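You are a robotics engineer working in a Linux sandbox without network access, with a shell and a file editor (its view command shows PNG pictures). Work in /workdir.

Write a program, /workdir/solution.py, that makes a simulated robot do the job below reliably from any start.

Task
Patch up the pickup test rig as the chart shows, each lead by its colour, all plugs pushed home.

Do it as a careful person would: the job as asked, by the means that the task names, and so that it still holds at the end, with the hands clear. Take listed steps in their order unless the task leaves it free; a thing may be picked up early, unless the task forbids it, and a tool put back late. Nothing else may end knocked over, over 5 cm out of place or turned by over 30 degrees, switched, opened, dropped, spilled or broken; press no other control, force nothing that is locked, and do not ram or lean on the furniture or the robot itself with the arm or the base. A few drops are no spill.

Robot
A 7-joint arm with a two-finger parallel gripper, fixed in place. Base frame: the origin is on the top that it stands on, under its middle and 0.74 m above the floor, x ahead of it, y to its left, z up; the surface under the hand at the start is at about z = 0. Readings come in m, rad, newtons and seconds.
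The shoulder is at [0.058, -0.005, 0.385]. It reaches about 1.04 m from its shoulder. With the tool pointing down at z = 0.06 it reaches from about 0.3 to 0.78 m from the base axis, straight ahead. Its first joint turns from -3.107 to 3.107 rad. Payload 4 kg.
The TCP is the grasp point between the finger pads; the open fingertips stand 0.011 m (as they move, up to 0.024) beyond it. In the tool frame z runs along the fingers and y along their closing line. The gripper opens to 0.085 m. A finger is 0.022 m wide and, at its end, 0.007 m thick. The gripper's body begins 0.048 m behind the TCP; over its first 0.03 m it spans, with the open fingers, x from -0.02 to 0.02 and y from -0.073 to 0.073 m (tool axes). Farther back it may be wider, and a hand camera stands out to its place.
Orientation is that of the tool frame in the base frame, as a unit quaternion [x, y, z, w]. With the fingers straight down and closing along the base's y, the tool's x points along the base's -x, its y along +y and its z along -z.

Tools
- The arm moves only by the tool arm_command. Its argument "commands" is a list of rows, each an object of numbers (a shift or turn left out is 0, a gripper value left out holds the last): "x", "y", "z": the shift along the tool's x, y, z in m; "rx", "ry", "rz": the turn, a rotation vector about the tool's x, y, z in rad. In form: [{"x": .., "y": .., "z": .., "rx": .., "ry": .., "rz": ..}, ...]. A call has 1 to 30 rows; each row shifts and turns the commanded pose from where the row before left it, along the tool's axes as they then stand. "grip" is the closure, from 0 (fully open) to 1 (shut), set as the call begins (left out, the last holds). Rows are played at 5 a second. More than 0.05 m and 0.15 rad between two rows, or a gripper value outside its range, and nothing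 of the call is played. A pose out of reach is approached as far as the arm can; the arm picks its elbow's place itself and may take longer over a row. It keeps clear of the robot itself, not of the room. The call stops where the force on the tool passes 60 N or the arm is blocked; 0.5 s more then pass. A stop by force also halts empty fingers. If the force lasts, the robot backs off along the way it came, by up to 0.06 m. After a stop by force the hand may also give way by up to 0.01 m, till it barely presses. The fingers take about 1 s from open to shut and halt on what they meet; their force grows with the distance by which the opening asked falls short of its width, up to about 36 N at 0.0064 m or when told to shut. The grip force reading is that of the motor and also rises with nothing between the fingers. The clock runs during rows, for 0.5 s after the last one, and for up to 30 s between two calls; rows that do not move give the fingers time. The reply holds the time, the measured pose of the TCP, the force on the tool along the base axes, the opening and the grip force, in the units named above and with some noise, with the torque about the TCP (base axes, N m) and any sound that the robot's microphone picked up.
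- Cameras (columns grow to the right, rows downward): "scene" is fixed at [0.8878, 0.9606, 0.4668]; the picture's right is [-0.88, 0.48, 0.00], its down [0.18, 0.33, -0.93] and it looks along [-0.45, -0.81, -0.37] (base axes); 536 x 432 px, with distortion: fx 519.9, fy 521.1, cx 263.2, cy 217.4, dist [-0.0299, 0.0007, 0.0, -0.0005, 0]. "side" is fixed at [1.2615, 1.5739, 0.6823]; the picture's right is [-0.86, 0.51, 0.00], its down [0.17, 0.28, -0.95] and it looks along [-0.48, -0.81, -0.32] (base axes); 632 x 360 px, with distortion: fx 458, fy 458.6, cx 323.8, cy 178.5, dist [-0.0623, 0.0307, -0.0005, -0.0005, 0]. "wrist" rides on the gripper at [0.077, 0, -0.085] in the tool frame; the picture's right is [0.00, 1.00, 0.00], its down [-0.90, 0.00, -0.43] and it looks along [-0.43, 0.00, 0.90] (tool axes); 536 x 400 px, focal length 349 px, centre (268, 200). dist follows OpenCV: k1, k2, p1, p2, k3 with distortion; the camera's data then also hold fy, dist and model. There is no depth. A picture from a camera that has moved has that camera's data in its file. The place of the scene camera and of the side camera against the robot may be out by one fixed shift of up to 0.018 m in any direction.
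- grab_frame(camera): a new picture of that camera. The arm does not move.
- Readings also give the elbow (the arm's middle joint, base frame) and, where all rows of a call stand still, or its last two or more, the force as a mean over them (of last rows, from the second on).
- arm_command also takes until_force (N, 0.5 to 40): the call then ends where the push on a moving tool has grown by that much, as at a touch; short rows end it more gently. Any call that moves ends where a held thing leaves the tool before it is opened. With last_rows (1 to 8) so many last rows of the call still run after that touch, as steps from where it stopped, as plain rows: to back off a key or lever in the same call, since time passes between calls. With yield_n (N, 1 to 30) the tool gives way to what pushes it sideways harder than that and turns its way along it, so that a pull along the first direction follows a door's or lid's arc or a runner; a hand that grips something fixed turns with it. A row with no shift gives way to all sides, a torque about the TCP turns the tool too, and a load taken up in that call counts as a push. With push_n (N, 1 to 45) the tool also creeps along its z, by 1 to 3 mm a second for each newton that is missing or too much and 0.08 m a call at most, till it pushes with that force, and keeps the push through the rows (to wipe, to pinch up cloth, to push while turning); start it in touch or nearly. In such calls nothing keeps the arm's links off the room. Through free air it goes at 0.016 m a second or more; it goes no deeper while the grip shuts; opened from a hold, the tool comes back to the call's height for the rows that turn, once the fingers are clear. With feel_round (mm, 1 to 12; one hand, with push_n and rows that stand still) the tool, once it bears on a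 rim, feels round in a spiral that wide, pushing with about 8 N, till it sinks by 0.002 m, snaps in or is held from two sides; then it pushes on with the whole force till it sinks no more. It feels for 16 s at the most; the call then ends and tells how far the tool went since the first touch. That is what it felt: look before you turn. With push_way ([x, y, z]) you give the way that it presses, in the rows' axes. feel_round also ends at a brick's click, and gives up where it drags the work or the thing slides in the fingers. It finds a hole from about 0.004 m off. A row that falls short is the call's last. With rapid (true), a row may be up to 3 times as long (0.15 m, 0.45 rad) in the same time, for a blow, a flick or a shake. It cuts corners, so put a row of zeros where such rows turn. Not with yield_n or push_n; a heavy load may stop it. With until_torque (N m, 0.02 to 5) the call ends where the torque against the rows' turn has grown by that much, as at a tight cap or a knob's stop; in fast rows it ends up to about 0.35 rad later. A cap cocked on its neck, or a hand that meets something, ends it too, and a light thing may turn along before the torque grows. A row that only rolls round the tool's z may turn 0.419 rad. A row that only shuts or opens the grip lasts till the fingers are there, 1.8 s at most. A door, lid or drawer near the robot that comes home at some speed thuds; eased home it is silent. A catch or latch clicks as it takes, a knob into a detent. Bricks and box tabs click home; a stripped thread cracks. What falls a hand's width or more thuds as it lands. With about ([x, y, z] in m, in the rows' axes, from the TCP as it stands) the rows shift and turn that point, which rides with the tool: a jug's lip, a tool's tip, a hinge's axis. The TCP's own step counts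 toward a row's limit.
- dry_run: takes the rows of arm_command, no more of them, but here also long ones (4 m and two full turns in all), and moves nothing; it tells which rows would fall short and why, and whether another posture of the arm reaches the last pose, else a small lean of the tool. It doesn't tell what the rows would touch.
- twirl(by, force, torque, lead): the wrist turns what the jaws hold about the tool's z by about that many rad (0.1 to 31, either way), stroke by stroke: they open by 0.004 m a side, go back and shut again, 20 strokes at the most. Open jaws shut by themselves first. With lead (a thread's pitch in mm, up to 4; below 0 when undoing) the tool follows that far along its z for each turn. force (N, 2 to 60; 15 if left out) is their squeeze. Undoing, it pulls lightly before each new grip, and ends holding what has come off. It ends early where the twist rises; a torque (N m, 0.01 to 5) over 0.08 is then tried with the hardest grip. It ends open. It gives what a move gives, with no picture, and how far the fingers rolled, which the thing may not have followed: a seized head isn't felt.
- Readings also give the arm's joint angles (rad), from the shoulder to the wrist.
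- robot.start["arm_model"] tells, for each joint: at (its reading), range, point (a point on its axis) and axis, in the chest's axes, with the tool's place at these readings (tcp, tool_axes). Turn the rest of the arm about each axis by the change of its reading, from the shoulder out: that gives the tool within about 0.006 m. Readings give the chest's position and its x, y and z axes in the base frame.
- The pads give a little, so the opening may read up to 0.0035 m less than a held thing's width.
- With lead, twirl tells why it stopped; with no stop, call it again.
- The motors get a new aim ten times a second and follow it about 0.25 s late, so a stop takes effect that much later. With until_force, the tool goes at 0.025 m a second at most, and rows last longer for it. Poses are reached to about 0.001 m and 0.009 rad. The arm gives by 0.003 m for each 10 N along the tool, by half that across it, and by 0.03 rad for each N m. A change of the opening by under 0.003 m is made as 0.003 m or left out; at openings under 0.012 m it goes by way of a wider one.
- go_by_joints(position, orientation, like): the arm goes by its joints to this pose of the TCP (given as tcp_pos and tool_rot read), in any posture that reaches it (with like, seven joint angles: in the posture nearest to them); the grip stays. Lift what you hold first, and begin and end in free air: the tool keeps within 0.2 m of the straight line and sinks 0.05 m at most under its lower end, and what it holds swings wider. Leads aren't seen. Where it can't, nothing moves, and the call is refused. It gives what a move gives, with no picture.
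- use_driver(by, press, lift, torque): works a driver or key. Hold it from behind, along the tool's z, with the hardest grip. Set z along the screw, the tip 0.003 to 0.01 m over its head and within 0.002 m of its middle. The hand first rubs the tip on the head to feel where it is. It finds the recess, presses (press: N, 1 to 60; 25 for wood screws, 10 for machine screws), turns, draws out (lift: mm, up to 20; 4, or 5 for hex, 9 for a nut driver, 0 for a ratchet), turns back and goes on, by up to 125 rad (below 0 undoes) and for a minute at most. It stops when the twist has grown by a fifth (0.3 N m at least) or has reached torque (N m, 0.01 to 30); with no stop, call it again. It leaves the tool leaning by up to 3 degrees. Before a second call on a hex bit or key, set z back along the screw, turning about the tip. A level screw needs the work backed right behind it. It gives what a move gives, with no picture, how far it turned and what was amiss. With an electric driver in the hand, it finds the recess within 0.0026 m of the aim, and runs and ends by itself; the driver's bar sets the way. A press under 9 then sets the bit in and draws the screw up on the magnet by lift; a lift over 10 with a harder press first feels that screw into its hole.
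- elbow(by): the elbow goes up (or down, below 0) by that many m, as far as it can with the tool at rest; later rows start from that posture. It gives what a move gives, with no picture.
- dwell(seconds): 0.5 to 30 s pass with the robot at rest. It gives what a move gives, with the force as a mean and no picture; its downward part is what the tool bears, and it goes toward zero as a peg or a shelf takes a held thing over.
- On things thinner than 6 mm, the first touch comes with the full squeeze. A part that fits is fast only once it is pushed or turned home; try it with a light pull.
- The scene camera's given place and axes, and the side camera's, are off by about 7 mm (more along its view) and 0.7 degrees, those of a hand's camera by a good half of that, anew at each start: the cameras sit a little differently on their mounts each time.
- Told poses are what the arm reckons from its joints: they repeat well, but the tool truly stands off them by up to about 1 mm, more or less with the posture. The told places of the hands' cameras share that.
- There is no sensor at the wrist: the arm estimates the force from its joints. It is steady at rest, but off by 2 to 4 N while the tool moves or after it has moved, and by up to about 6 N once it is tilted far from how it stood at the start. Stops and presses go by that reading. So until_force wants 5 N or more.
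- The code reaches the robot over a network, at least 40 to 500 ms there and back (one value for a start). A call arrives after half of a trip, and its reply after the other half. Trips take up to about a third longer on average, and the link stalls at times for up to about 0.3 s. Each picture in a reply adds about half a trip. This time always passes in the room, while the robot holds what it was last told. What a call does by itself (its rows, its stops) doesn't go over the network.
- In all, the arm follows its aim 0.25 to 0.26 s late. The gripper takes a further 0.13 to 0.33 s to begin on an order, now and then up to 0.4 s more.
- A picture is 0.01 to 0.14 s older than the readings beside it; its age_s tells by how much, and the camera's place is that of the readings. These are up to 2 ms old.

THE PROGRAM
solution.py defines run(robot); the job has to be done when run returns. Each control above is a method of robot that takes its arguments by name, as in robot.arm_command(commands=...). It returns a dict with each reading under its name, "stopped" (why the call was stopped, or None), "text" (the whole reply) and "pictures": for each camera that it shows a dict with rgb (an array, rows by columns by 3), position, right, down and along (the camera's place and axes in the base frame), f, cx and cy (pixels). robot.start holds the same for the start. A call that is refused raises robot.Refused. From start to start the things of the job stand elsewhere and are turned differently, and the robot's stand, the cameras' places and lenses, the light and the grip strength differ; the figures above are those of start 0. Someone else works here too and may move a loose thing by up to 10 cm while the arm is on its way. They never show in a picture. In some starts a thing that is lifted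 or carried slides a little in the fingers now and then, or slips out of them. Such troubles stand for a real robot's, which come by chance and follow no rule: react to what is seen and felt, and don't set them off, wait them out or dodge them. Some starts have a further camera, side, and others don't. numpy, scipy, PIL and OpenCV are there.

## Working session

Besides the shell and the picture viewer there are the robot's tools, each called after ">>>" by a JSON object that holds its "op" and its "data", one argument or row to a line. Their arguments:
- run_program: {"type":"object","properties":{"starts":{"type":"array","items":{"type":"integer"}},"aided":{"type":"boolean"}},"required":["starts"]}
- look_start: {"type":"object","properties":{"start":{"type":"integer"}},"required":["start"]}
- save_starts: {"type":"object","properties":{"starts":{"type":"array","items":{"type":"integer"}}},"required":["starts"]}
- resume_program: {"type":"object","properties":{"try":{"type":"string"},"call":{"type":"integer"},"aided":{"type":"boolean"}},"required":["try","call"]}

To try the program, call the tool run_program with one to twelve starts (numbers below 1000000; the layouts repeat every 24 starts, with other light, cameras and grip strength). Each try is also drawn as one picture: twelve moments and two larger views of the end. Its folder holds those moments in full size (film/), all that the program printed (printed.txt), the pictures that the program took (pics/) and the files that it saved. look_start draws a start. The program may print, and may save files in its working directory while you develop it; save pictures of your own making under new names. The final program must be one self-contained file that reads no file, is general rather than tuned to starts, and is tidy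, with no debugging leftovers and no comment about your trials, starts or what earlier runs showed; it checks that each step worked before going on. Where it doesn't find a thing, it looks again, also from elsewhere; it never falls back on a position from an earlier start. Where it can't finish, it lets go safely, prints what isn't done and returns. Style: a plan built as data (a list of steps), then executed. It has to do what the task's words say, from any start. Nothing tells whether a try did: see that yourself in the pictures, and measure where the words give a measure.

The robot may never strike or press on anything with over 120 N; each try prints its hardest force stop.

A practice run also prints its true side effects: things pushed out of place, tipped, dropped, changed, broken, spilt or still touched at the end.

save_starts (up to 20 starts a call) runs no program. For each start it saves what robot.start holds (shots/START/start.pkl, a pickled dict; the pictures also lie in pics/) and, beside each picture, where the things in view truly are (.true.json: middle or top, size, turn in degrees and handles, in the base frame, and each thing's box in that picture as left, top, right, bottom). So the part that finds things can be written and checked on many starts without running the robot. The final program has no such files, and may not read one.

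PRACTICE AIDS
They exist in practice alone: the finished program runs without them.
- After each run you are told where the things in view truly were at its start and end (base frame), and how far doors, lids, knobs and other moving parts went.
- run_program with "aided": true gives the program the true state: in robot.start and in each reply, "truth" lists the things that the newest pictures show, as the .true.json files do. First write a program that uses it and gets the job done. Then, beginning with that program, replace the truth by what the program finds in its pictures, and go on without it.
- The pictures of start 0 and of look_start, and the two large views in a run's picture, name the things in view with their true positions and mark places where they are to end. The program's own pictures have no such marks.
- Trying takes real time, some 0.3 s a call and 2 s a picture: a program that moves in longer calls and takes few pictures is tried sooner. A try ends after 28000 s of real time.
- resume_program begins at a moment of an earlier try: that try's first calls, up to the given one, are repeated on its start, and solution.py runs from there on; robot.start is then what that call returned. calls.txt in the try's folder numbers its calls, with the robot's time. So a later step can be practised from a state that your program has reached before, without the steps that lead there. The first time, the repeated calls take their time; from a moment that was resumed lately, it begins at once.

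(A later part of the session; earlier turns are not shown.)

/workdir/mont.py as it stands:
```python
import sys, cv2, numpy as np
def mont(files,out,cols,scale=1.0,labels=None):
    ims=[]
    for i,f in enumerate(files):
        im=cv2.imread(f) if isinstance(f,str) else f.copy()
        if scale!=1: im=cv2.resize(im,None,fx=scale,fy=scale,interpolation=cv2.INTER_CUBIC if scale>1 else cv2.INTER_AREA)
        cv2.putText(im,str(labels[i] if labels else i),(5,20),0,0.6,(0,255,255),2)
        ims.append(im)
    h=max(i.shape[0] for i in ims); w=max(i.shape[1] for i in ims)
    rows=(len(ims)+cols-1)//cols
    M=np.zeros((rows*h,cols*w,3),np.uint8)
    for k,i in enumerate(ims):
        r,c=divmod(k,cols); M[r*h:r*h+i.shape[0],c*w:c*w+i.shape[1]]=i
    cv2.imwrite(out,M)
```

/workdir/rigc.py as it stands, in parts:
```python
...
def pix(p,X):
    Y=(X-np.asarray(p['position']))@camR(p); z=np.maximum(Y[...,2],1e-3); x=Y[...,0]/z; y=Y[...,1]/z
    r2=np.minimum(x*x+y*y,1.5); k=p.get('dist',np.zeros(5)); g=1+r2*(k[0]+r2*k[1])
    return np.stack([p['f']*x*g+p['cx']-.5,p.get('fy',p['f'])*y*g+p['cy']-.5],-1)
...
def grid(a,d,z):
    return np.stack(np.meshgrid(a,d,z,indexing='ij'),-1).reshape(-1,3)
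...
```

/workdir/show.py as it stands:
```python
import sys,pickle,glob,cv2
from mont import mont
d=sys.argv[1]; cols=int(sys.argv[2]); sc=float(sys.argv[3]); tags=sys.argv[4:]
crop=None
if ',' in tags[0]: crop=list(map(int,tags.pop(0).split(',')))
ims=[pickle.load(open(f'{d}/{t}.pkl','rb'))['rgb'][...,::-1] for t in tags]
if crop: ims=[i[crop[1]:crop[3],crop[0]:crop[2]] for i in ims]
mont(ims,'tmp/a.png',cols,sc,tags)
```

>>> {"op": "run_program", "data": {
  "starts": [0],
  "aided": true
}}

```text
start 0: the program ran to its end; ended at 49 s after 33 calls; force stops 0; side effects: patch yellow b is still touched; picture: runs/008_start0/film.png
truly, at the start (base frame, m): white patch lead middle [0.512, 0.418, 0.003]; white plug middle [0.45, 0.343, 0.006], turned 175.0 degrees; white plug middle [0.485, 0.324, 0.006], turned -155.0 degrees; red patch lead middle [0.22, 0.036, 0.003]; red plug middle [0.266, 0.121, 0.006], turned -146.0 degrees; red plug middle [0.297, 0.095, 0.006], turned 158.0 degrees; yellow patch lead middle [0.608, 0.386, 0.003]; yellow plug middle [0.542, 0.315, 0.006], turned -160.0 degrees; yellow plug middle [0.576, 0.295, 0.006], turned 178.0 degrees; blue patch lead middle [0.259, -0.016, 0.003]; blue plug middle [0.338, 0.04, 0.006], turned 134.0 degrees; blue plug middle [0.354, 0.003, 0.006], turned -80.0 degrees; green patch lead middle [0.862, 0.344, 0.003]; green plug middle [0.776, 0.299, 0.006], turned 153.0 degrees; green plug middle [0.802, 0.268, 0.006], turned -177.0 degrees; purple patch lead middle [0.262, -0.222, 0.003]
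truly, at the end (base frame, m): white patch lead middle [0.512, 0.418, 0.003]; white plug middle [0.45, 0.343, 0.006], turned 175.0 degrees; white plug middle [0.485, 0.324, 0.006], turned -42.0 degrees; red patch lead middle [0.22, 0.036, 0.003]; red plug middle [0.266, 0.121, 0.006], turned -106.0 degrees; red plug middle [0.297, 0.095, 0.006], turned 172.0 degrees; yellow patch lead middle [0.525, 0.256, 0.218]; yellow plug middle [0.535, 0.28, 0.05], turned -46.0 degrees; yellow plug middle [0.547, 0.197, 0.348], turned -115.0 degrees; blue patch lead middle [0.258, -0.017, 0.003]; blue plug middle [0.338, 0.04, 0.006], turned 151.0 degrees; blue plug middle [0.357, -0.014, 0.006], turned -93.0 degrees; green patch lead middle [0.862, 0.344, 0.003]; green plug middle [0.776, 0.299, 0.006], turned 153.0 degrees; green plug middle [0.802, 0.268, 0.006], turned -177.0 degrees; purple patch lead middle [0.262, -0.222, 0.003]
92.73550534248352
```

```bash
cd /workdir; d=$(ls -d runs/* | tail -1); grep '##' $d/log.txt; python3 show.py $d 5 1.1 100,20,390,400 lift0.15 lift0.22 lift0.29 lift0.36 hang0 laid0 hang1 laid1 hang2 laid2
```

```text
## lift0.15 tcp [0.011, 0.098, 0.15] [([0.029, 0.139, 0.006], 90), ([0.018, 0.096, 0.131], 90)]
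## lift0.22 tcp [0.011, 0.098, 0.22] [([0.029, 0.141, 0.007], 81), ([0.018, 0.096, 0.2], 90)]
## lift0.29 tcp [0.011, 0.098, 0.29] [([0.022, 0.14, 0.019], 44), ([0.017, 0.096, 0.27], 90)]
## lift0.36 tcp [0.01, 0.098, 0.36] [([-0.068, 0.102, 0.048], 2), ([0.017, 0.096, 0.341], 90)]
## hang0 tcp [0.28, 0.07, 0.36] [([0.29, 0.134, 0.043], 3), ([0.28, 0.063, 0.34], 90)]
## laid0 tcp [0.108, 0.055, 0.065] [([0.328, 0.05, 0.006], 90), ([0.108, 0.048, 0.046], 90)]
## hang1 tcp [0.11, 0.15, 0.36] [([0.104, 0.185, 0.041], 6), ([0.11, 0.143, 0.341], 90)]
## laid1 tcp [0.108, 0.055, 0.064] [([0.275, 0.208, 0.006], 90), ([0.107, 0.047, 0.046], 90)]
## hang2 tcp [-0.06, 0.071, 0.36] [([-0.012, 0.144, 0.047], 10), ([-0.061, 0.063, 0.342], 93)]
## laid2 tcp [0.108, 0.055, 0.065] [([-0.07, 0.118, 0.006], 90), ([0.108, 0.048, 0.047], 93)]
```

View /workdir/tmp/a.png

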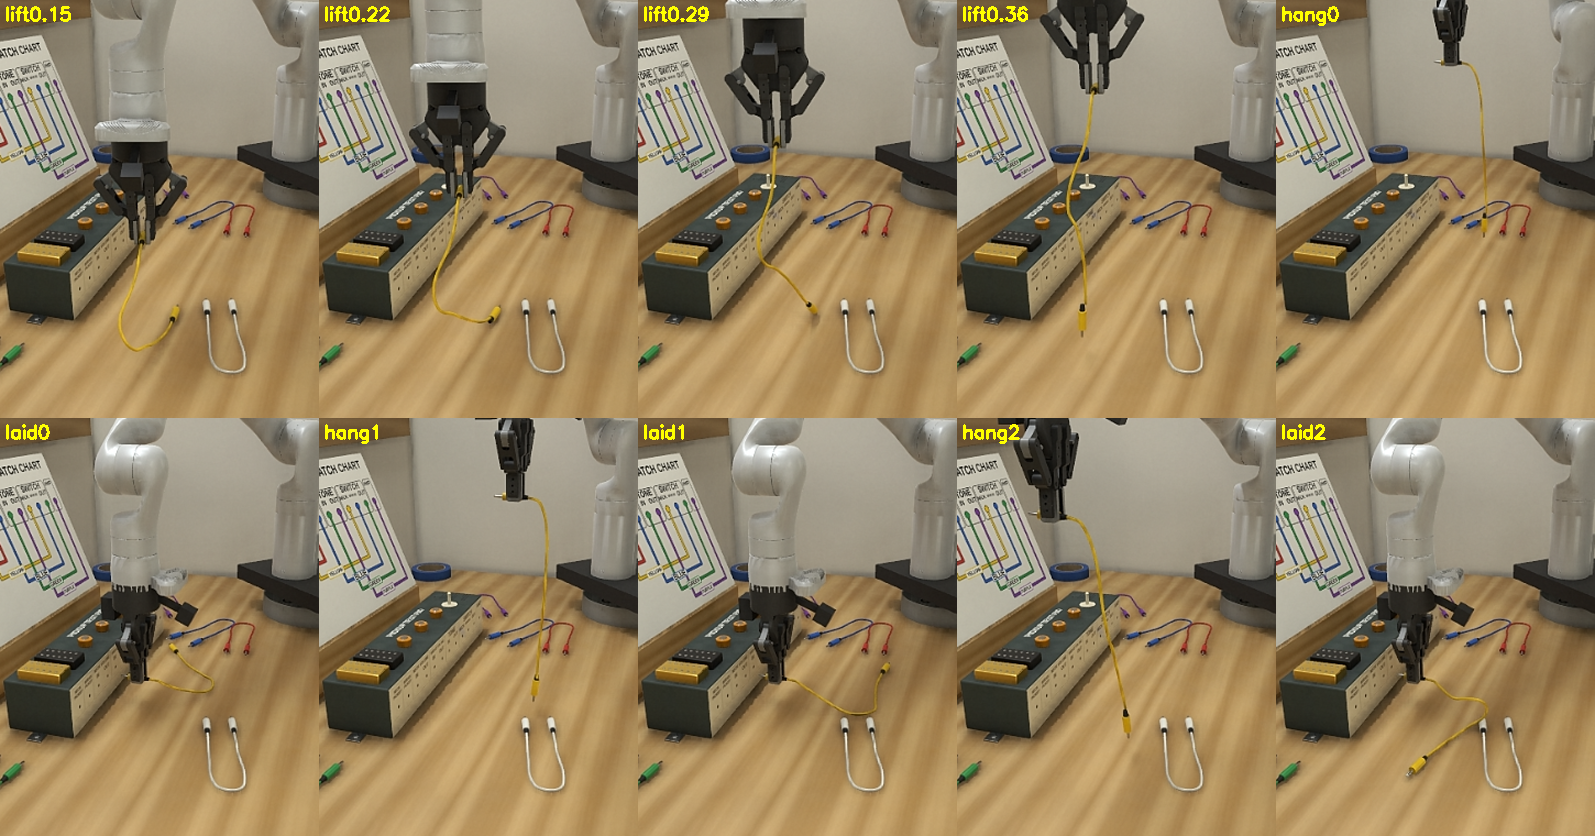

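```bash
cd /workdir; cat > src/p2.py <<'E'


# ---------------------------------------------------------------- pictures

# Colours as (log red/green, log green/blue), counted from the colour of the table's wood.
HUES = {"white": (-0.18, -0.31), "red": (0.83, -0.21), "yellow": (0.0, 0.72),
        "blue": (-0.58, -0.89), "green": (-0.73, 0.15), "purple": (0.32, -1.04)}


def ramp(value, low, high):
    return np.clip((value - low) / (high - low), 0, 1)


def tones_of(rgb):
    """Log brightness and the two log colour ratios."""
    c = np.log(rgb.astype(np.float32) + 12)
    return np.stack([c.mean(-1), c[..., 0] - c[..., 1], c[..., 1] - c[..., 2]], -1)


def wood_tone(tones):
    """The table's tone among these, or None if too little of it is there."""
    light, red, yellow = tones.T
    tones = tones[(red < 1.2 * yellow) & (red > 0.25 * yellow) & (red + yellow > 0.3)
                  & (light > 4.0)]
    if len(tones) < 60:
        return None
    warmth = tones[:, 1] + tones[:, 2]
    return np.median(tones[warmth > 0.75 * np.percentile(warmth, 90)], 0)


class Picture:
    """One picture. mount is the camera's error (shift and turn in its own axes)."""

    def __init__(self, data, mount=None, wood=None):
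        self.rgb = np.asarray(data["rgb"])
        self.size = np.array(self.rgb.shape[1::-1])
        self.focal = np.array([data["f"], data.get("fy", data["f"])])
        self.centre = np.array([data["cx"], data["cy"]]) - 0.5
        self.dist = np.asarray(data.get("dist", np.zeros(5)), float)
        self.told = (np.asarray(data["position"], float),
                     np.array([data["right"], data["down"], data["along"]], float).T)
        self.set_mount(np.zeros(6) if mount is None else mount)
        self.hidden = np.zeros(self.rgb.shape[:2], np.uint8)
        tones = tones_of(self.rgb)
        table = grid(np.arange(-0.2, 0.9, 0.01), np.arange(-0.7, 0.8, 0.01), [0.0])
        radius = np.hypot(table[:, 0], table[:, 1])
        table = table[(radius > 0.2) & (radius < (0.65 if wood is None else 0.95))]
        own = wood_tone(self.sample(tones, table[self.shows(table)]))
        self.wood = next(w for w in (own, wood, np.array([5.0, 0.22, 0.38])) if w is not None)
        self.tones = (tones - self.wood).astype(np.float32)
        self.maps = {}

    def set_mount(self, mount):
        self.position = self.told[0] + self.told[1] @ mount[:3]
        self.axes = self.told[1] @ turn(*mount[3:])

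    def tool(self):
        """The tool's position and axes when a hand camera's picture was taken."""
        axes = self.told[1] @ CAMERA_AXES.T
        return self.told[0] - axes @ CAMERA_AT, axes

    def project(self, points):
        seen = (points - self.position) @ self.axes
        flat = seen[..., :2] / np.maximum(seen[..., 2:], 1e-4)
        r2 = np.minimum((flat ** 2).sum(-1, keepdims=True), 1.5)
        return flat * (1 + r2 * (self.dist[0] + r2 * self.dist[1])) * self.focal + self.centre

    def sample(self, image, points):
        """The image's values where these points appear."""
        pixels = np.clip(self.project(points), -1, self.size).astype(np.float32).reshape(-1, 2)
        count = len(pixels)
        pixels = np.pad(pixels, ((0, 1024 - count % 1024), (0, 0))).reshape(-1, 1024, 2)
        values = cv2.remap(image, pixels, None, cv2.INTER_LINEAR, borderMode=cv2.BORDER_REPLICATE)
        return values.reshape(-1, *image.shape[2:])[:count].reshape(
            points.shape[:-1] + image.shape[2:])

    def shows(self, points):
        pixels = self.project(points)
        inside = ((pixels >= 1) & (pixels <= self.size - 2)).all(-1)
        return inside & (self.sample(self.hidden, points) == 0)

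    def cover(self, points, margin=3):
        """The part of the picture that a convex solid with these points covers."""
        mask = np.zeros_like(self.hidden)
        points = points[(points - self.position) @ self.axes[:, 2] > 0.015]
        if len(points) > 2:
            hull = cv2.convexHull(np.clip(self.project(points), -9000, 9000).astype(np.int32))
            cv2.fillConvexPoly(mask, hull, 255)
        return cv2.dilate(mask, np.ones((2 * margin + 1,) * 2, np.uint8))

    def hide_fingers(self, opening):
        position, axes = self.tool()
        finger = finger_points(opening)
        for side, (low, high) in itertools.product((1, -1), ((-0.02, 0.03), (-0.07, -0.012))):
            part = finger[(finger[:, 2] > low) & (finger[:, 2] < high)] * [1, side, 1]
            if high < 0:
                part[:, 1] = side * np.maximum(np.abs(part[:, 1]), opening / 2 * 0.6)
            self.hidden |= self.cover(part @ axes.T + position, margin=10)

    def colour(self, name):
        """How much each pixel looks like a lead's colour, or like "black", from 0 to 1."""
        if name not in self.maps:
            light, hue = self.tones[..., 0], self.tones[..., 1:]
            if name == "black":
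                vivid = np.max([self.colour(c) for c in HUES if c != "white"], 0)
                share = ramp(-light, 0.35, 0.85) * (1 - vivid)
            else:
                size = np.hypot(*HUES[name])
                way = np.array(HUES[name]) / size
                along, across = hue @ way, np.abs(hue @ [-way[1], way[0]])
                if name == "white":
                    share = ramp(along, 0.14, 0.27) * ramp(-across, -0.15, -0.08)
                    share *= ramp(light, -0.4, -0.1) * ramp(-along, -0.65, -0.5)
                else:
                    share = ramp(along, 0.18 + 0.12 * size, 0.18 + 0.4 * size)
                    share *= ramp(0.45 * along - across, -0.05, 0.05)
            self.maps[name] = share.astype(np.float32)
        return self.maps[name]


# ---------------------------------------------------------------- the rig

def rig_looks():
    """Points on and round the rig: place, the way they face, tone, its spread, weight."""
    green = (-0.47, -0.25, -0.31, 0.25, 0.05, 0.08, 1.0)
    cream = (-0.12, -0.05, -0.11, 0.25, 0.04, 0.06, 0.7)
    gold = (0.1, -0.1, 0.05, 0.35, 0.12, 0.3, 1.5)
    wood = (0.0, 0.0, 0.0, 0.25, 0.04, 0.07, 0.5)
    black = (-0.8, -0.19, -0.28, 0.35, 0.06, 0.1, 1.0)
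    span, top = np.linspace, [RIG_HEIGHT]
    parts = [(grid(span(-0.12, 0.205, 10), [-0.008, -0.098], top), (0, 0, 1), green),
             (grid([0.175, 0.213], [-0.02, -0.05, -0.08], top), (0, 0, 1), green),
             (grid(span(-0.21, 0.21, 10), [0], [0.02, 0.07]), (0, 1, 0), cream),
             (grid([-0.22], [-0.02, -0.09], [0.02, 0.07]), (-1, 0, 0), black),
             (grid([0.22], [-0.02, -0.09], [0.02, 0.07]), (1, 0, 0), black),
             (grid([-0.205, -0.185], span(-0.08, -0.03, 3), [0.1]), (0, 0, 1), gold),
             (grid([-0.16, -0.138], span(-0.08, -0.03, 3), [0.1]), (0, 0, 1), black),
             (grid(span(-0.2, 0.2, 10), [0.03], [0]), (0, 1, 1), wood),
             (grid([-0.228], span(-0.1, -0.01, 4), top), (0, 0, 1), wood),
             (grid([0.228], span(-0.1, -0.01, 4), top), (0, 0, 1), wood),
             (grid([-0.26], span(-0.1, 0, 4), [0]), (-1, 0, 1), wood),
             (grid([0.26], span(-0.1, 0, 4), [0]), (1, 0, 1), wood)]
    return np.array([(*point, *way, *tone) for points, way, tone in parts for point in points])


def rig_match(picture, places):
    """How well the picture agrees with the rig standing at each place (x, y, yaw)."""
    looks, axes = rig_looks(), rig_axes(places[:, 2])
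    points = looks[:, :3] @ axes + (places * [1, 1, 0])[:, None]
    sight = picture.position - points
    facing = (sight * (looks[:, 3:6] @ axes)).sum(-1) > 0.1 * np.linalg.norm(sight, axis=-1)
    tones = picture.sample(cv2.GaussianBlur(picture.tones, (0, 0), 1.0), points)
    like = np.exp(-0.5 * (((tones - looks[:, 6:9]) / looks[:, 9:12]) ** 2).sum(-1))
    return ((like - 0.2) * looks[:, 12] * (facing & picture.shows(points))).sum(1)


def climb(score, starts, steps):
    """Improve each start on ever finer grids; returns the places and their scores."""
    places = np.atleast_2d(starts)
    offsets = grid(*[np.arange(-2, 3)] * places.shape[1])
    offsets = offsets[np.argsort(np.abs(offsets).sum(1), kind="stable")]
    for step in steps:
        tried = places[:, None] + offsets * step
        scores = score(tried.reshape(-1, places.shape[1])).reshape(len(places), -1)
        places = tried[np.arange(len(places)), scores.argmax(1)]
    return places, scores.max(1)


def find_rig(pictures):
    """The rig's rough place (x, y, yaw) and how well it fits, or None."""
    def score(places):
        parts = np.array_split(places, 1 + len(places) // 3000)
        return np.concatenate([sum(rig_match(p, part) for p in pictures) for part in parts])

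    tops = grid(np.arange(-0.3, 0.85, 0.025), np.arange(-0.7, 0.85, 0.025), [RIG_HEIGHT])
    radius = np.hypot(tops[:, 0], tops[:, 1])
    tops = tops[(radius > 0.22) & (radius < 0.85)]
    likely = np.zeros(len(tops), bool)
    for picture in pictures:
        tones = cv2.GaussianBlur(picture.tones, (0, 0), 1.0)
        dark = ((tones[..., 1] < -0.17) & (tones[..., 0] < -0.15)).astype(np.uint8)
        dark = cv2.dilate(dark, np.ones((7, 7), np.uint8))
        likely |= picture.shows(tops) & (picture.sample(dark, tops) > 0)
    if not likely.any():
        return None
    places = np.array([[*(top - heading(yaw) * RIG_DEPTH / 2)[:2], yaw] for top in tops[likely]
                       for yaw in np.arange(48) * np.pi / 24])
    steps = [np.array([s, s, 4 * s]) for s in (0.008, 0.004, 0.002)]
    places, scores = climb(score, places[np.argsort(-score(places))[:12]], steps)
    return (places[scores.argmax()], scores.max()) if scores.max() > 10 else None


def spot_contrast(picture, rig_axes_, points):
    """How much darker than a ring round it each point of the rig's face is."""
    angles = np.arange(8) * np.pi / 4
    ring = 0.0045 * np.c_[np.cos(angles), np.zeros(8), np.sin(angles)] @ rig_axes_
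    light = np.ascontiguousarray(picture.tones[..., 0])
    around = np.sort(picture.sample(light, points[..., None, :] + ring), -1)
    return around[..., 1] - picture.sample(light, points)


def find_hole(picture, rig, index, reach):
    """A socket's middle on the rig's face, looked for within reach of where it should be."""
    span = np.arange(-reach, reach + 1e-6, 0.0005)
    points = rig.socket(index) + grid(span, [0], span) @ rig.axes
    contrast = spot_contrast(picture, rig.axes, points)
    middle, light = points[contrast.argmax()], np.ascontiguousarray(picture.tones[..., 0])
    if contrast.max() < 0.22:
        return None
    patch = grid(np.linspace(-1, 1, 21), [0], np.linspace(-1, 1, 21))
    patch = 0.004 * patch[np.linalg.norm(patch, axis=1) <= 1] @ rig.axes
    for _ in range(3):
        values = picture.sample(light, middle + patch)
        weight = np.maximum(0.6 * np.percentile(values, 80) + 0.4 * values.min() - values, 0)
        middle = middle + weight @ patch / (weight.sum() + 1e-9)
    return middle


def align_to_holes(picture, rig):
    """Shift the rig so that its sockets fall on the row of dark spots in the picture."""
    span = np.arange(-0.016, 0.0161, 0.001)
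    tried = grid(span, span * 1.3, np.arange(-0.06, 0.061, 0.005))
    along = SOCKET_A + tried[:, :1]
    local = np.stack([along, tried[:, 1:2] + tried[:, 2:] * SOCKET_A, 0 * along + SOCKET_Z], -1)
    contrast = spot_contrast(picture, rig.axes, rig.world(local))
    a, d, angle = tried[np.clip(contrast, 0, 0.6).sum(1).argmax()]
    rig.place(*rig.world([a, d, 0])[:2], rig.yaw - angle)


def sight_holes(picture, rig, reach):
    """The pixel of each empty socket that the picture shows."""
    found = {}
    for index in range(len(SOCKET_A)):
        around = rig.socket(index) + grid([-0.008, 0.008], [0], [-0.008, 0.008]) @ rig.axes
        if index not in rig.filled and picture.shows(around).all():
            middle = find_hole(picture, rig, index, reach)
            if middle is not None:
                found[index] = picture.project(middle)
    return found


def calibrate(sightings, rig):
    """Fit the rig's place and the camera's mount to sightings [(picture, {socket: pixel})]."""
    def misfit(values):
        rig.place(*values[6:9])
        sway = values[9:].reshape(-1, 3)
        errors = [values[:3] / 0.003, values[3:6] / 0.006, sway.ravel() / 0.0005]
        for (picture, pixels), shift in zip(sightings, sway):
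            picture.set_mount(values[:6])
            holes = np.array([rig.socket(index) for index in pixels]) + shift
            errors.append((picture.project(holes) - list(pixels.values())).ravel() / 0.25)
        return np.concatenate(errors)

    first = np.r_[np.zeros(6), rig.origin[:2], rig.yaw, np.zeros(3 * len(sightings))]
    values = least_squares(misfit, first, x_scale=0.001).x
    values = least_squares(misfit, values, x_scale=0.001, loss="soft_l1", f_scale=2).x
    return values[:6], np.sqrt(np.mean(misfit(values) ** 2))


# ---------------------------------------------------------------- the chart

def read_chart(picture, rig):
    """Which two sockets each colour joins, from the chart's row of dots; None if unclear."""
    rise = np.array([0, -0.42, 0.91])
    cells = grid(np.arange(0.36, -0.04, -0.001), np.arange(-0.33, 0.33, 0.001))
    local = np.array([0, -0.17, 0.07]) + cells[:, :1] * rise + cells[:, 1:] * [1, 0, 0]
    points = rig.world(local).reshape(400, -1, 3)
    seen, dots = picture.shows(points), []
    for colour in HUES:
        if colour != "white":
            share = picture.sample(picture.colour(colour), points) * seen
            fill = cv2.GaussianBlur(share, (0, 0), 4.5)
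            for _ in range(2):
                row, column = np.unravel_index(fill[:230].argmax(), fill[:230].shape)
                if fill[row, column] < 0.45:
                    return None
                dots.append((column, row, colour))
                cv2.circle(fill, (int(column), int(row)), 25, 0, -1)
    columns, rows, colours = zip(*sorted(dots))
    line = np.polyfit(columns, rows, 1)
    gaps = np.diff(columns)
    slots = np.r_[0, np.cumsum(np.round(gaps / np.median(gaps)))].astype(int)
    spacing = np.polyfit(slots, columns, 2)
    if (np.abs(np.polyval(line, columns) - rows).max() > 5 or slots[-1] >= len(SOCKET_A)
            or np.abs(np.polyval(spacing, slots) - columns).max() > 4 or len(set(slots)) < 10):
        return None

    # The white dots fill the gaps, and the slots at either end that still lie on the sheet.
    paper = picture.sample(picture.colour("white"), points) * seen

    def on_sheet(slot):
        column = np.polyval(spacing, slot)
        row, column = int(np.polyval(line, column)), int(column)
        patch = paper[max(row - 12, 0):row + 12, max(column - 12, 0):max(column + 12, 0)]
        return patch.mean() if patch.size else 0.0

    spare = len(SOCKET_A) - 1 - slots[-1]
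    fits = [min(on_sheet(-first), on_sheet(slots[-1] + spare - first), 1) if 0 < first < spare
            else on_sheet(-first if first else slots[-1] + spare) for first in range(spare + 1)]
    first = int(np.argmax(fits))
    if spare and fits[first] - sorted(fits)[-2] < 0.12:
        return None
    named = dict(zip(slots + first, colours))
    return {colour: [k for k in range(len(SOCKET_A)) if named.get(k, "white") == colour]
            for colour in HUES}


# ---------------------------------------------------------------- the leads

def plug_looks():
    """Points (x, y, height of the surface) on a plug's body, beside it, ahead, on its boot."""
    body = grid(-np.linspace(PIN + 0.0013, BODY_END - 0.0022, 9), np.linspace(-0.0042, 0.0042, 5))
    body = np.c_[body, np.sqrt(BODY_RADIUS ** 2 - body[:, 1] ** 2)]
    beside = grid(-np.linspace(PIN + 0.002, BODY_END - 0.002, 6), [-0.007, 0.007], [0.0])
    ahead = grid([-PIN + 0.0015, -PIN + 0.004], [-0.0035, 0.0035], [0.0043])
    boot = grid(-np.linspace(BODY_END + 0.0015, PLUG_END - 0.001, 4), [-0.0015, 0.0015], [0.003])
    return body, beside, ahead, boot


def plug_shares(picture, colour, tips, ways):
    """For plugs with these tips and ways: the colour on, beside and ahead of the body, and
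    the black of the boot. Each is a share from 0 to 1."""
    sight = picture.position - (tips - 0.028 * ways)
    ahead = (sight * ways).sum(-1, keepdims=True)
    front = sight - ahead * ways
    front /= np.linalg.norm(front, axis=-1, keepdims=True)
    shares = []
    for part, (points, name) in enumerate(zip(plug_looks(), (colour, colour, colour, "black"))):
        up = np.where(ahead > 0, -front, front) if part == 2 else front
        axes = np.stack([ways, np.cross(front, ways), up], 1)
        shares.append(picture.sample(picture.colour(name), points @ axes + tips[:, None]).mean(1))
    return np.array(shares)


def plug_score(shares):
    return np.array([1.0, -0.35, -0.3, 0.6]) @ shares


class Plug:
    """A plug: its colour, its pin's tip, and the way that it points."""

    def __init__(self, colour, tip, way, score=0.0):
        self.colour, self.tip, self.way, self.score = colour, tip, way, score
        self.middle = tip - way * (PIN + BODY_END) / 2


def fit_lying_plugs(picture, colour, middles):
    """The plugs of this colour that lie on the table near these middles."""
    def lines(places):
        ways = np.c_[np.cos(places[:, 2]), np.sin(places[:, 2]), np.zeros(len(places))]
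        return places * [1, 1, 0] + UP * BODY_RADIUS + ways * (PIN + BODY_END) / 2, ways

    def score(places):
        return plug_score(plug_shares(picture, colour, *lines(places)))

    starts = []
    for middle in middles:
        tried = np.array([[*(middle + heading(yaw) * slide)[:2], yaw]
                          for yaw in np.arange(32) * np.pi / 16 for slide in (-0.007, 0, 0.007)])
        starts.append(tried[score(tried).argmax()])
    steps = [np.array([s, s, 40 * s]) for s in (0.002, 0.001, 0.0004)]
    places, scores = climb(score, starts, steps)
    tips, ways = lines(places)
    body, beside, _, boot = plug_shares(picture, colour, tips, ways)
    plugs = []
    for k in np.argsort(-scores):
        plug = Plug(colour, tips[k], ways[k], scores[k])
        whole = picture.shows(tips[k] - np.outer([PIN, 0.03, PLUG_END], ways[k])).all()
        if whole and body[k] > 0.6 and boot[k] > 0.3 and beside[k] < 0.65 and scores[k] > 0.8:
            if all(np.linalg.norm(plug.middle - other.middle) > 0.0095 for other in plugs):
                plugs.append(plug)
    return plugs


class Table:
    """What was last seen on the table round the rig, in cells along the rig's a and d."""

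    CELL = 0.0015
    UNSEEN, BARE, OTHER = 0, 1, 2
    CODES = {colour: 3 + k for k, colour in enumerate(HUES)}

    def __init__(self, rig):
        self.rig, self.plugs = rig, []
        a, d = np.arange(-0.63, 0.63, self.CELL), np.arange(-0.26, 0.47, self.CELL)
        self.corner = np.array([a[0], d[0]])
        self.points = rig.world(grid(a, d, [0.003])).reshape(len(a), len(d), 3)
        self.free = rig.distance(self.points) > -0.002
        self.cells = np.zeros((len(a), len(d)), np.uint8)

    def at(self, points, layer=None):
        index = np.rint((self.rig.local(points)[..., :2] - self.corner) / self.CELL).astype(int)
        index = np.clip(index, 0, np.array(self.cells.shape) - 1)
        return (self.cells if layer is None else layer)[index[..., 0], index[..., 1]]

    def hide_solids(self, picture):
        span = np.linspace
        case = grid(span(-RIG_HALF, RIG_HALF, 12), [-RIG_DEPTH, 0], [0, RIG_HEIGHT])
        pickups = grid([-0.216, -0.12], [-0.092, -0.014], [0.104])
        chart = grid(span(-0.27, 0.27, 12), [-0.14, -0.33], [0, 0.1])
        plate = grid(span(-0.09, 0.12, 6), span(-0.14, 0.21, 8), [0.06, 0.108])
        column = grid([0.01, 0.11], [-0.05, 0.05], span(0.1, 0.45, 12))
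        for solid in (*map(self.rig.world, (case, pickups, chart)), plate, column):
            picture.hidden |= picture.cover(solid, margin=1)

    def update(self, picture):
        """Take in a hand camera's picture; returns the lying plugs that it shows."""
        self.hide_solids(picture)
        sight = picture.position - self.points
        seen = self.free & picture.shows(self.points)
        seen &= np.linalg.norm(sight, axis=-1) < min(0.62, 2.2 * picture.position[2])
        tones = picture.sample(cv2.GaussianBlur(picture.tones, (0, 0), 0.8), self.points)
        woody = (np.abs(tones[..., 1]) < 0.14) & (np.abs(tones[..., 2]) < 0.24)
        cells = np.where(woody & (tones[..., 0] > -0.95), self.BARE, self.OTHER)
        found = []
        for colour, code in self.CODES.items():
            share = picture.sample(picture.colour(colour), self.points) * seen
            cells[share > 0.4] = code
            thick = cv2.GaussianBlur(share, (0, 0), 0.004 / self.CELL)
            peaks = np.argwhere((thick > 0.56) & (thick == ndimage.maximum_filter(thick, 7)))
            peaks = peaks[np.argsort(-thick[tuple(peaks.T)])[:40]]
            if len(peaks):
                found += fit_lying_plugs(picture, colour, self.points[tuple(peaks.T)])
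        self.cells[seen] = cells[seen]
        found = [plug for plug in found if not self.is_plugged(plug, picture)]
        inner = ndimage.binary_erosion(seen, iterations=10)
        self.plugs = found + [
            old for old in self.plugs if not self.at(old.middle, inner) and not any(
                new.colour == old.colour and np.linalg.norm(new.middle - old.middle) < 0.02
                for new in found)]
        return found

    def is_plugged(self, plug, picture):
        """Is this only the image of a plug that sits in a socket?"""
        pixel = picture.project(plug.middle)
        size = picture.focal[0] / np.linalg.norm(plug.middle - picture.position)
        return any(np.linalg.norm(picture.project(self.rig.socket(index, 0.0135)) - pixel)
                   < 0.012 * size for index, colour in self.rig.filled.items()
                   if colour == plug.colour)

    def of_colour(self, colour):
        return [plug for plug in self.plugs if plug.colour == colour]

    def forget(self, colour):
        """The lead has been moved."""
        self.plugs = [plug for plug in self.plugs if plug.colour != colour]
        own = ndimage.binary_dilation(self.cells == self.CODES[colour], iterations=6)
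        self.cells[own & np.isin(self.cells, (self.OTHER, self.CODES[colour]))] = self.BARE

    def room(self):
        """For each cell, how far it is to anything but bare table."""
        taken = ndimage.binary_opening(self.cells == self.OTHER, iterations=2)
        taken |= (self.cells > self.OTHER) | (self.cells == self.UNSEEN) | ~self.free
        taken[[0, -1]] = taken[:, [0, -1]] = True
        return ndimage.distance_transform_edt(~taken) * self.CELL
E
cat > src/p4.py <<'E'


# ---------------------------------------------------------------- the job

class Job:
    def __init__(self, robot):
        self.robot, self.arm = robot, Arm(robot)
        self.mount, self.wood = np.zeros(6), None
        self.rig = self.table = self.wiring = None

    def picture(self):
        data = self.robot.grab_frame(camera="wrist")["pictures"]["wrist"]
        picture = Picture(data, self.mount, self.wood)
        self.wood = picture.wood
        return picture

    def view(self):
        picture = self.picture()
        picture.hide_fingers(self.arm.width())
        return picture

    def travel(self, goal, height=0.0, step=0.045, margin=0.012):
        """Move through free air to the goal, whichever way round the wrist has to turn."""
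        arm = self.arm
        for end in sorted(windings(goal), key=lambda pose: abs(pose[3] - arm.aim[3])):
            opening = max(arm.opening, arm.width())
            need = min(margin, *(self.rig.clearance([arm.aim, end], opening) - 0.002))
            for legs in routes(arm.aim, end, height):
                poses = within_reach(course(legs, step, 3))
                if self.rig.clearance(poses, opening).min() >= need and arm.can_follow(poses):
                    return arm.follow(poses)
        raise Trouble("no clear way there")

    def rig_pose(self, a, d, z, yaw=0.0, tilt=0.0):
        axes = turn(z=self.rig.yaw + yaw) @ turn(y=-tilt) @ DOWN
        return within_reach(pose_of(self.rig.world([a, d, z]), axes))
E
cat > src/dev.py <<'E'


# ================================================================ development aids
import pickle, time as _time, os as _os, traceback as _tb
_log = open("log.txt", "w"); _T0 = _time.time(); _N = [0]; _J = [None]
np.set_printoptions(precision=4, suppress=True, linewidth=200)
def log(*a): print(*a, file=_log, flush=True)
class Spy:
    def __init__(s, r): s.r = r; s.start = r.start; s.Refused = r.Refused; s.n = 0
    def __getattr__(s, name):
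        def f(**k):
            s.n += 1
            r = getattr(s.r, name)(**k)
            if name == "grab_frame":
                d = dict(r["pictures"][k["camera"]]); d.pop("rgb"); j = _J[0]
                d["width"] = j.arm.width(); d["mount"] = j.mount; d["truth"] = r.get("truth")
                d["rig"] = None if j.rig is None else (j.rig.origin[0], j.rig.origin[1], j.rig.yaw, dict(j.rig.filled))
                pickle.dump(d, open("p%03d.pkl" % s.n, "wb")); log("  #%d picture" % s.n)
            elif name == "dry_run":
                if r.get("would fall short"): log("  #%d dry:" % s.n, r["would fall short"][:260])
            else:
                log("  #%d %s t=%.0f n=%d p=%s F=%s w=%.4f q=%s %s %s" % (s.n, name[:3], r["t"], len(k.get("commands", [])), r["tcp_pos"], r["contact_force"], r["gripper_width"], np.round(r["joint angles"], 1).tolist(), (r["stopped"] or "")[:110], r.get("heard", "")))
            return r
        return f
_init = Job.__init__
def _init2(self, robot): _J[0] = self; _init(self, Spy(robot))
Job.__init__ = _init2
E
cat > src/x1.py <<'E'
def run(robot):
    j=Job(robot); arm=j.arm
    pics=[Picture(d) for d in robot.start['pictures'].values()]
    place,s=find_rig(pics); log('coarse',place,s); j.rig=rig=Rig(*place)
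    j.travel(j.rig_pose(0,0.12,0.33),height=0.36)
    p=j.view(); place,s=find_rig([p]); log('wrist',place,s); rig.place(*place)
    align_to_holes(p,rig); h=sight_holes(p,rig,0.002); log(rig.origin,rig.yaw,len(h)); S=[(p,h)]
    for pose in ((0,-0.02,0.4,0,0.6),):
        j.travel(j.rig_pose(*pose)); log(read_chart(j.view(),rig))
    for pose in ((-0.33,0.2,0.3,-0.5),(-0.12,0.06,0.1,-0.6),(0.12,0.06,0.1,0.6),(0.33,0.2,0.3,0.5)):
        try:
            j.travel(j.rig_pose(*pose)); p=j.view(); h=sight_holes(p,rig,0.006); log(len(h))
            if len(h)>1: S.append((p,h)); j.mount,e=calibrate(S,rig); log(j.mount,e,rig.origin,rig.yaw)
        except Trouble as t: log('TROUBLE',t)
    print(_time.time()-_T0)
E
./build.sh dev x1
```

```text
(no output)
```

>>> {"op": "run_program", "data": {
  "starts": [18,12,1]
}}

```text
start 18: the program ran to its end; ended at 27 s after 17 calls; force stops 0; side effects: none; picture: runs/009_start18/film.png
truly, at the start (base frame, m): white patch lead middle [0.169, 0.157, 0.003]; white plug middle [0.155, 0.061, 0.006], turned -153.0 degrees; white plug middle [0.195, 0.064, 0.006], turned -123.0 degrees; red patch lead middle [0.121, -0.386, 0.003]; red plug middle [0.159, -0.298, 0.006], turned -111.0 degrees; red plug middle [0.192, -0.321, 0.006], turned 163.0 degrees; yellow patch lead middle [0.261, 0.264, 0.003]; yellow plug middle [0.251, 0.168, 0.006], turned -123.0 degrees; yellow plug middle [0.291, 0.172, 0.006], turned -144.0 degrees; blue patch lead middle [0.266, -0.504, 0.003]; blue plug middle [0.23, -0.414, 0.006], turned -152.0 degrees; blue plug middle [0.269, -0.407, 0.006], turned -1.0 degrees; green patch lead middle [0.428, 0.283, 0.003]; green plug middle [0.395, 0.192, 0.006], turned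 -165.0 degrees; green plug middle [0.434, 0.186, 0.006], turned -135.0 degrees; purple patch lead middle [0.381, -0.516, 0.003]
truly, at the end (base frame, m): white patch lead middle [0.169, 0.157, 0.003]; white plug middle [0.155, 0.061, 0.006], turned -153.0 degrees; white plug middle [0.195, 0.064, 0.006], turned -123.0 degrees; red patch lead middle [0.121, -0.386, 0.003]; red plug middle [0.159, -0.298, 0.006], turned -111.0 degrees; red plug middle [0.192, -0.321, 0.006], turned 163.0 degrees; yellow patch lead middle [0.261, 0.264, 0.003]; yellow plug middle [0.251, 0.168, 0.006], turned -123.0 degrees; yellow plug middle [0.291, 0.172, 0.006], turned -144.0 degrees; blue patch lead middle [0.266, -0.504, 0.003]; blue plug middle [0.23, -0.414, 0.006], turned -152.0 degrees; blue plug middle [0.269, -0.407, 0.006], turned -1.0 degrees; green patch lead middle [0.428, 0.283, 0.003]; green plug middle [0.395, 0.192, 0.006], turned -165.0 degrees; green plug middle [0.434, 0.186, 0.006], turned -135.0 degrees; purple patch lead middle [0.381, -0.516, 0.003]
30.56031632423401

start 12: the program ran to its end; ended at 22 s after 18 calls; force stops 0; side effects: none; picture: runs/009_start12/film.png
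truly, at the start (base frame, m): white patch lead middle [0.651, 0.208, 0.003]; white plug middle [0.556, 0.189, 0.006], turned 140.0 degrees; white plug middle [0.572, 0.152, 0.006], turned 137.0 degrees; red patch lead middle [0.181, 0.285, 0.003]; red plug middle [0.252, 0.35, 0.006], turned -164.0 degrees; red plug middle [0.273, 0.316, 0.006], turned 139.0 degrees; yellow patch lead middle [0.714, 0.227, 0.005]; yellow plug middle [0.635, 0.289, 0.005], turned -117.0 degrees; yellow plug middle [0.622, 0.245, 0.006], turned -112.0 degrees; blue patch lead middle [0.173, 0.158, 0.003]; blue plug middle [0.27, 0.171, 0.006], turned 106.0 degrees; blue plug middle [0.266, 0.131, 0.006], turned -108.0 degrees; green patch lead middle [0.738, 0.22, 0.005]; green plug middle [0.643, 0.192, 0.006], turned 85.0 degrees; green plug middle [0.668, 0.16, 0.005], turned 117.0 degrees; purple patch lead middle [0.099, 0.206, 0.003]
truly, at the end (base frame, m): white patch lead middle [0.651, 0.208, 0.003]; white plug middle [0.556, 0.189, 0.006], turned 140.0 degrees; white plug middle [0.572, 0.152, 0.006], turned 137.0 degrees; red patch lead middle [0.181, 0.285, 0.003]; red plug middle [0.252, 0.35, 0.006], turned -164.0 degrees; red plug middle [0.273, 0.316, 0.006], turned 139.0 degrees; yellow patch lead middle [0.714, 0.227, 0.005]; yellow plug middle [0.635, 0.289, 0.005], turned -117.0 degrees; yellow plug middle [0.622, 0.245, 0.006], turned -112.0 degrees; blue patch lead middle [0.173, 0.158, 0.003]; blue plug middle [0.27, 0.171, 0.006], turned 106.0 degrees; blue plug middle [0.266, 0.131, 0.006], turned -108.0 degrees; green patch lead middle [0.738, 0.22, 0.005]; green plug middle [0.643, 0.192, 0.006], turned 85.0 degrees; green plug middle [0.668, 0.16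, 0.005], turned 117.0 degrees; purple patch lead middle [0.099, 0.206, 0.003]
27.701106309890747

start 1: the program ran to its end; ended at 19 s after 18 calls; force stops 0; side effects: none; picture: runs/009_start1/film.png
truly, at the start (base frame, m): white patch lead middle [0.09, 0.681, 0.005]; white plug middle [0.06, 0.59, 0.006], turned 5.0 degrees; white plug middle [0.11, 0.596, 0.006], turned 25.0 degrees; red patch lead middle [0.091, 0.177, 0.003]; red plug middle [0.086, 0.273, 0.006], turned -84.0 degrees; red plug middle [0.125, 0.267, 0.006], turned -170.0 degrees; yellow patch lead middle [0.159, 0.621, 0.003]; yellow plug middle [0.147, 0.524, 0.006], turned -168.0 degrees; yellow plug middle [0.187, 0.528, 0.006], turned -21.0 degrees; blue patch lead middle [0.194, 0.087, 0.003]; blue plug middle [0.18, 0.183, 0.006], turned -165.0 degrees; blue plug middle [0.22, 0.181, 0.006], turned -14.0 degrees; green patch lead middle [0.253, 0.653, 0.003]; green plug middle [0.277, 0.56, 0.006], turned -131.0 degrees; green plug middle [0.313, 0.577, 0.006], turned -101.0 degrees; purple patch lead middle [0.281, -0.004, 0.003]
truly, at the end (base frame, m): white patch lead middle [0.09, 0.681, 0.005]; white plug middle [0.06, 0.59, 0.006], turned 5.0 degrees; white plug middle [0.11, 0.596, 0.006], turned 25.0 degrees; red patch lead middle [0.091, 0.177, 0.003]; red plug middle [0.086, 0.273, 0.006], turned -84.0 degrees; red plug middle [0.125, 0.267, 0.006], turned -170.0 degrees; yellow patch lead middle [0.159, 0.621, 0.003]; yellow plug middle [0.147, 0.524, 0.006], turned -168.0 degrees; yellow plug middle [0.187, 0.528, 0.006], turned -21.0 degrees; blue patch lead middle [0.194, 0.087, 0.003]; blue plug middle [0.18, 0.183, 0.006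], turned -165.0 degrees; blue plug middle [0.22, 0.181, 0.006], turned -14.0 degrees; green patch lead middle [0.253, 0.653, 0.003]; green plug middle [0.277, 0.56, 0.006], turned -131.0 degrees; green plug middle [0.313, 0.577, 0.006], turned -101.0 degrees; purple patch lead middle [0.281, -0.004, 0.003]
26.05470037460327
```

```bash
cd /workdir; for d in $(ls -d runs/* | tail -3); do echo $d; grep -v picture $d/log.txt | sed -e 's/ F=[^]]*\]//' ; done
```

```text
runs/009_start1
coarse [0.324  0.382  6.2483] 56.887556615580294
  #2 arm t=4 n=5 p=[0.2042, 0.3858, 0.3297] w=0.0851 q=[1.2, 0.3, -0.0, 1.7, 0.0, 1.1, 1.9]  
wrist [0.3545 0.463  0.008 ] 25.35926283133762
[0.3494 0.456  0.    ] -0.001999999999999967 8
  #5 arm t=7 n=7 p=[0.3699, 0.4566, 0.4007] w=0.0851 q=[1.4, 0.4, 0.2, 1.5, 0.6, 1.1, 1.7]  
{'white': [0, 2], 'red': [1, 4], 'yellow': [3, 8], 'blue': [5, 9], 'green': [6, 10], 'purple': [7, 11]}
  #8 arm t=10 n=12 p=[0.1494, 0.7866, 0.3] w=0.0851 q=[1.4, 1.1, -0.0, 0.5, 0.0, 1.2, 1.2]  
0
  #11 arm t=13 n=10 p=[0.2898, 0.5757, 0.1002] w=0.0851 q=[1.2, 1.0, 0.0, 1.2, 0.0, 0.9, 1.3]  
4
[ 0.0018 -0.001   0.0069  0.0039  0.0042 -0.0018] 0.45832282023470156 [0.3453 0.458  0.    ] -0.005396510038090554
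  #14 arm t=16 n=11 p=[0.285, 0.3384, 0.1007] w=0.0851 q=[0.8, 0.8, -0.3, 2.0, 0.5, 0.5, 2.3]  
4
[ 0.0016 -0.0017  0.0068  0.0026  0.005  -0.0028] 0.44264686821801275 [0.3449 0.4582 0.    ] -0.003542032146167145
  #17 arm t=19 n=10 p=[0.1434, 0.1289, 0.2996] w=0.0851 q=[0.4, -0.3, -0.4, 2.4, -0.1, 1.0, 2.9]  
5
[ 0.001  -0.0017  0.0069  0.0022  0.0056 -0.0047] 0.40806367275045574 [0.345  0.4579 0.    ] -0.0014586556045055085
runs/009_start12
coarse [0.564  0.0995 4.7124] 32.76149079056519
  #2 arm t=7 n=15 p=[0.5639, 0.2197, 0.3295] w=0.0853 q=[0.2, 0.7, -0.4, 1.2, 0.2, 1.3, 1.0]  
wrist [0.45   0.1125 4.7124] 21.66511828735443
[0.438 0.106 0.   ] 4.71238898038469 11
  #5 arm t=10 n=7 p=[0.4378, 0.0855, 0.4008] w=0.0853 q=[0.4, 0.4, -0.2, 1.5, 0.6, 1.6, 0.8]  
None
  #8 arm t=13 n=12 p=[0.7685, 0.3054, 0.3] w=0.0853 q=[0.4, 1.1, -0.3, 0.4, 0.3, 1.3, 0.6]  
1
  #11 arm t=16 n=10 p=[0.5584, 0.1655, 0.0998] w=0.0853 q=[0.2, 0.9, -0.2, 1.6, 0.3, 0.7, 0.4]  
5
[-0.002   0.0032 -0.0046  0.0023  0.0049  0.0026] 0.37187667568010513 [0.4368 0.1037 0.    ] 4.707314588352763
  #14 arm t=19 n=11 p=[0.3173, 0.165, 0.1008] w=0.0853 q=[0.4, 0.7, -0.3, 2.3, 0.8, 0.2, 0.8]  
5
[-0.0025  0.0037 -0.0049  0.0041  0.005   0.0018] 0.38941341018456294 [0.4364 0.1039 0.    ] 4.707655616662331
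  #17 arm t=22 n=10 p=[0.1073, 0.305, 0.3] w=0.0853 q=[0.7, 0.2, -0.8, 2.1, 0.2, 0.9, 0.4]  
5
[-0.0032  0.0039 -0.0049  0.0044  0.0063 -0.0006] 0.3762236097851108 [0.4361 0.1037 0.    ] 4.71026889200668
runs/009_start18
coarse [ 0.345  -0.091   6.2563] 48.11576287953031
  #2 arm t=6 n=12 p=[0.2247, -0.0879, 0.3298] w=0.0851 q=[0.4, -0.3, 0.7, 2.3, 0.2, 1.1, -3.0]  
wrist [ 0.4475 -0.164   3.1496] 11.32179870034422
[ 0.4268 -0.1732  0.    ] 3.124592653589793 2
  #5 arm t=13 n=26 p=[0.4062, -0.1734, 0.3998] w=0.0851 q=[-0.1, 0.6, 0.4, 1.2, 0.0, 1.9, 0.5]  
None
  #8 arm t=17 n=12 p=[0.6193, -0.5099, 0.3004] w=0.0851 q=[-0.6, 1.0, 0.4, 0.6, -0.4, 1.3, 0.3]  
0
  #11 arm t=20 n=10 p=[0.4842, -0.2947, 0.0999] w=0.0851 q=[-0.4, 0.9, 0.4, 1.6, -0.4, 0.7, 0.3]  
0
  #14 arm t=24 n=11 p=[0.4888, -0.0542, 0.1001] w=0.0851 q=[-0.1, 0.8, 0.1, 1.9, -0.1, 0.5, 0.8]  
0
  #17 arm t=27 n=10 p=[0.5968, 0.1334, 0.2735] w=0.0851 q=[0.3, 0.7, 0.2, 1.3, -0.2, 1.2, 0.3] stopped in row 10: the arm was blocked (hand on something outside); the commanded pose is now the measured one 
TROUBLE the arm was stopped: stopped in row 10: the arm was blocked (hand on something outside); the commanded pose is now the measured one
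```

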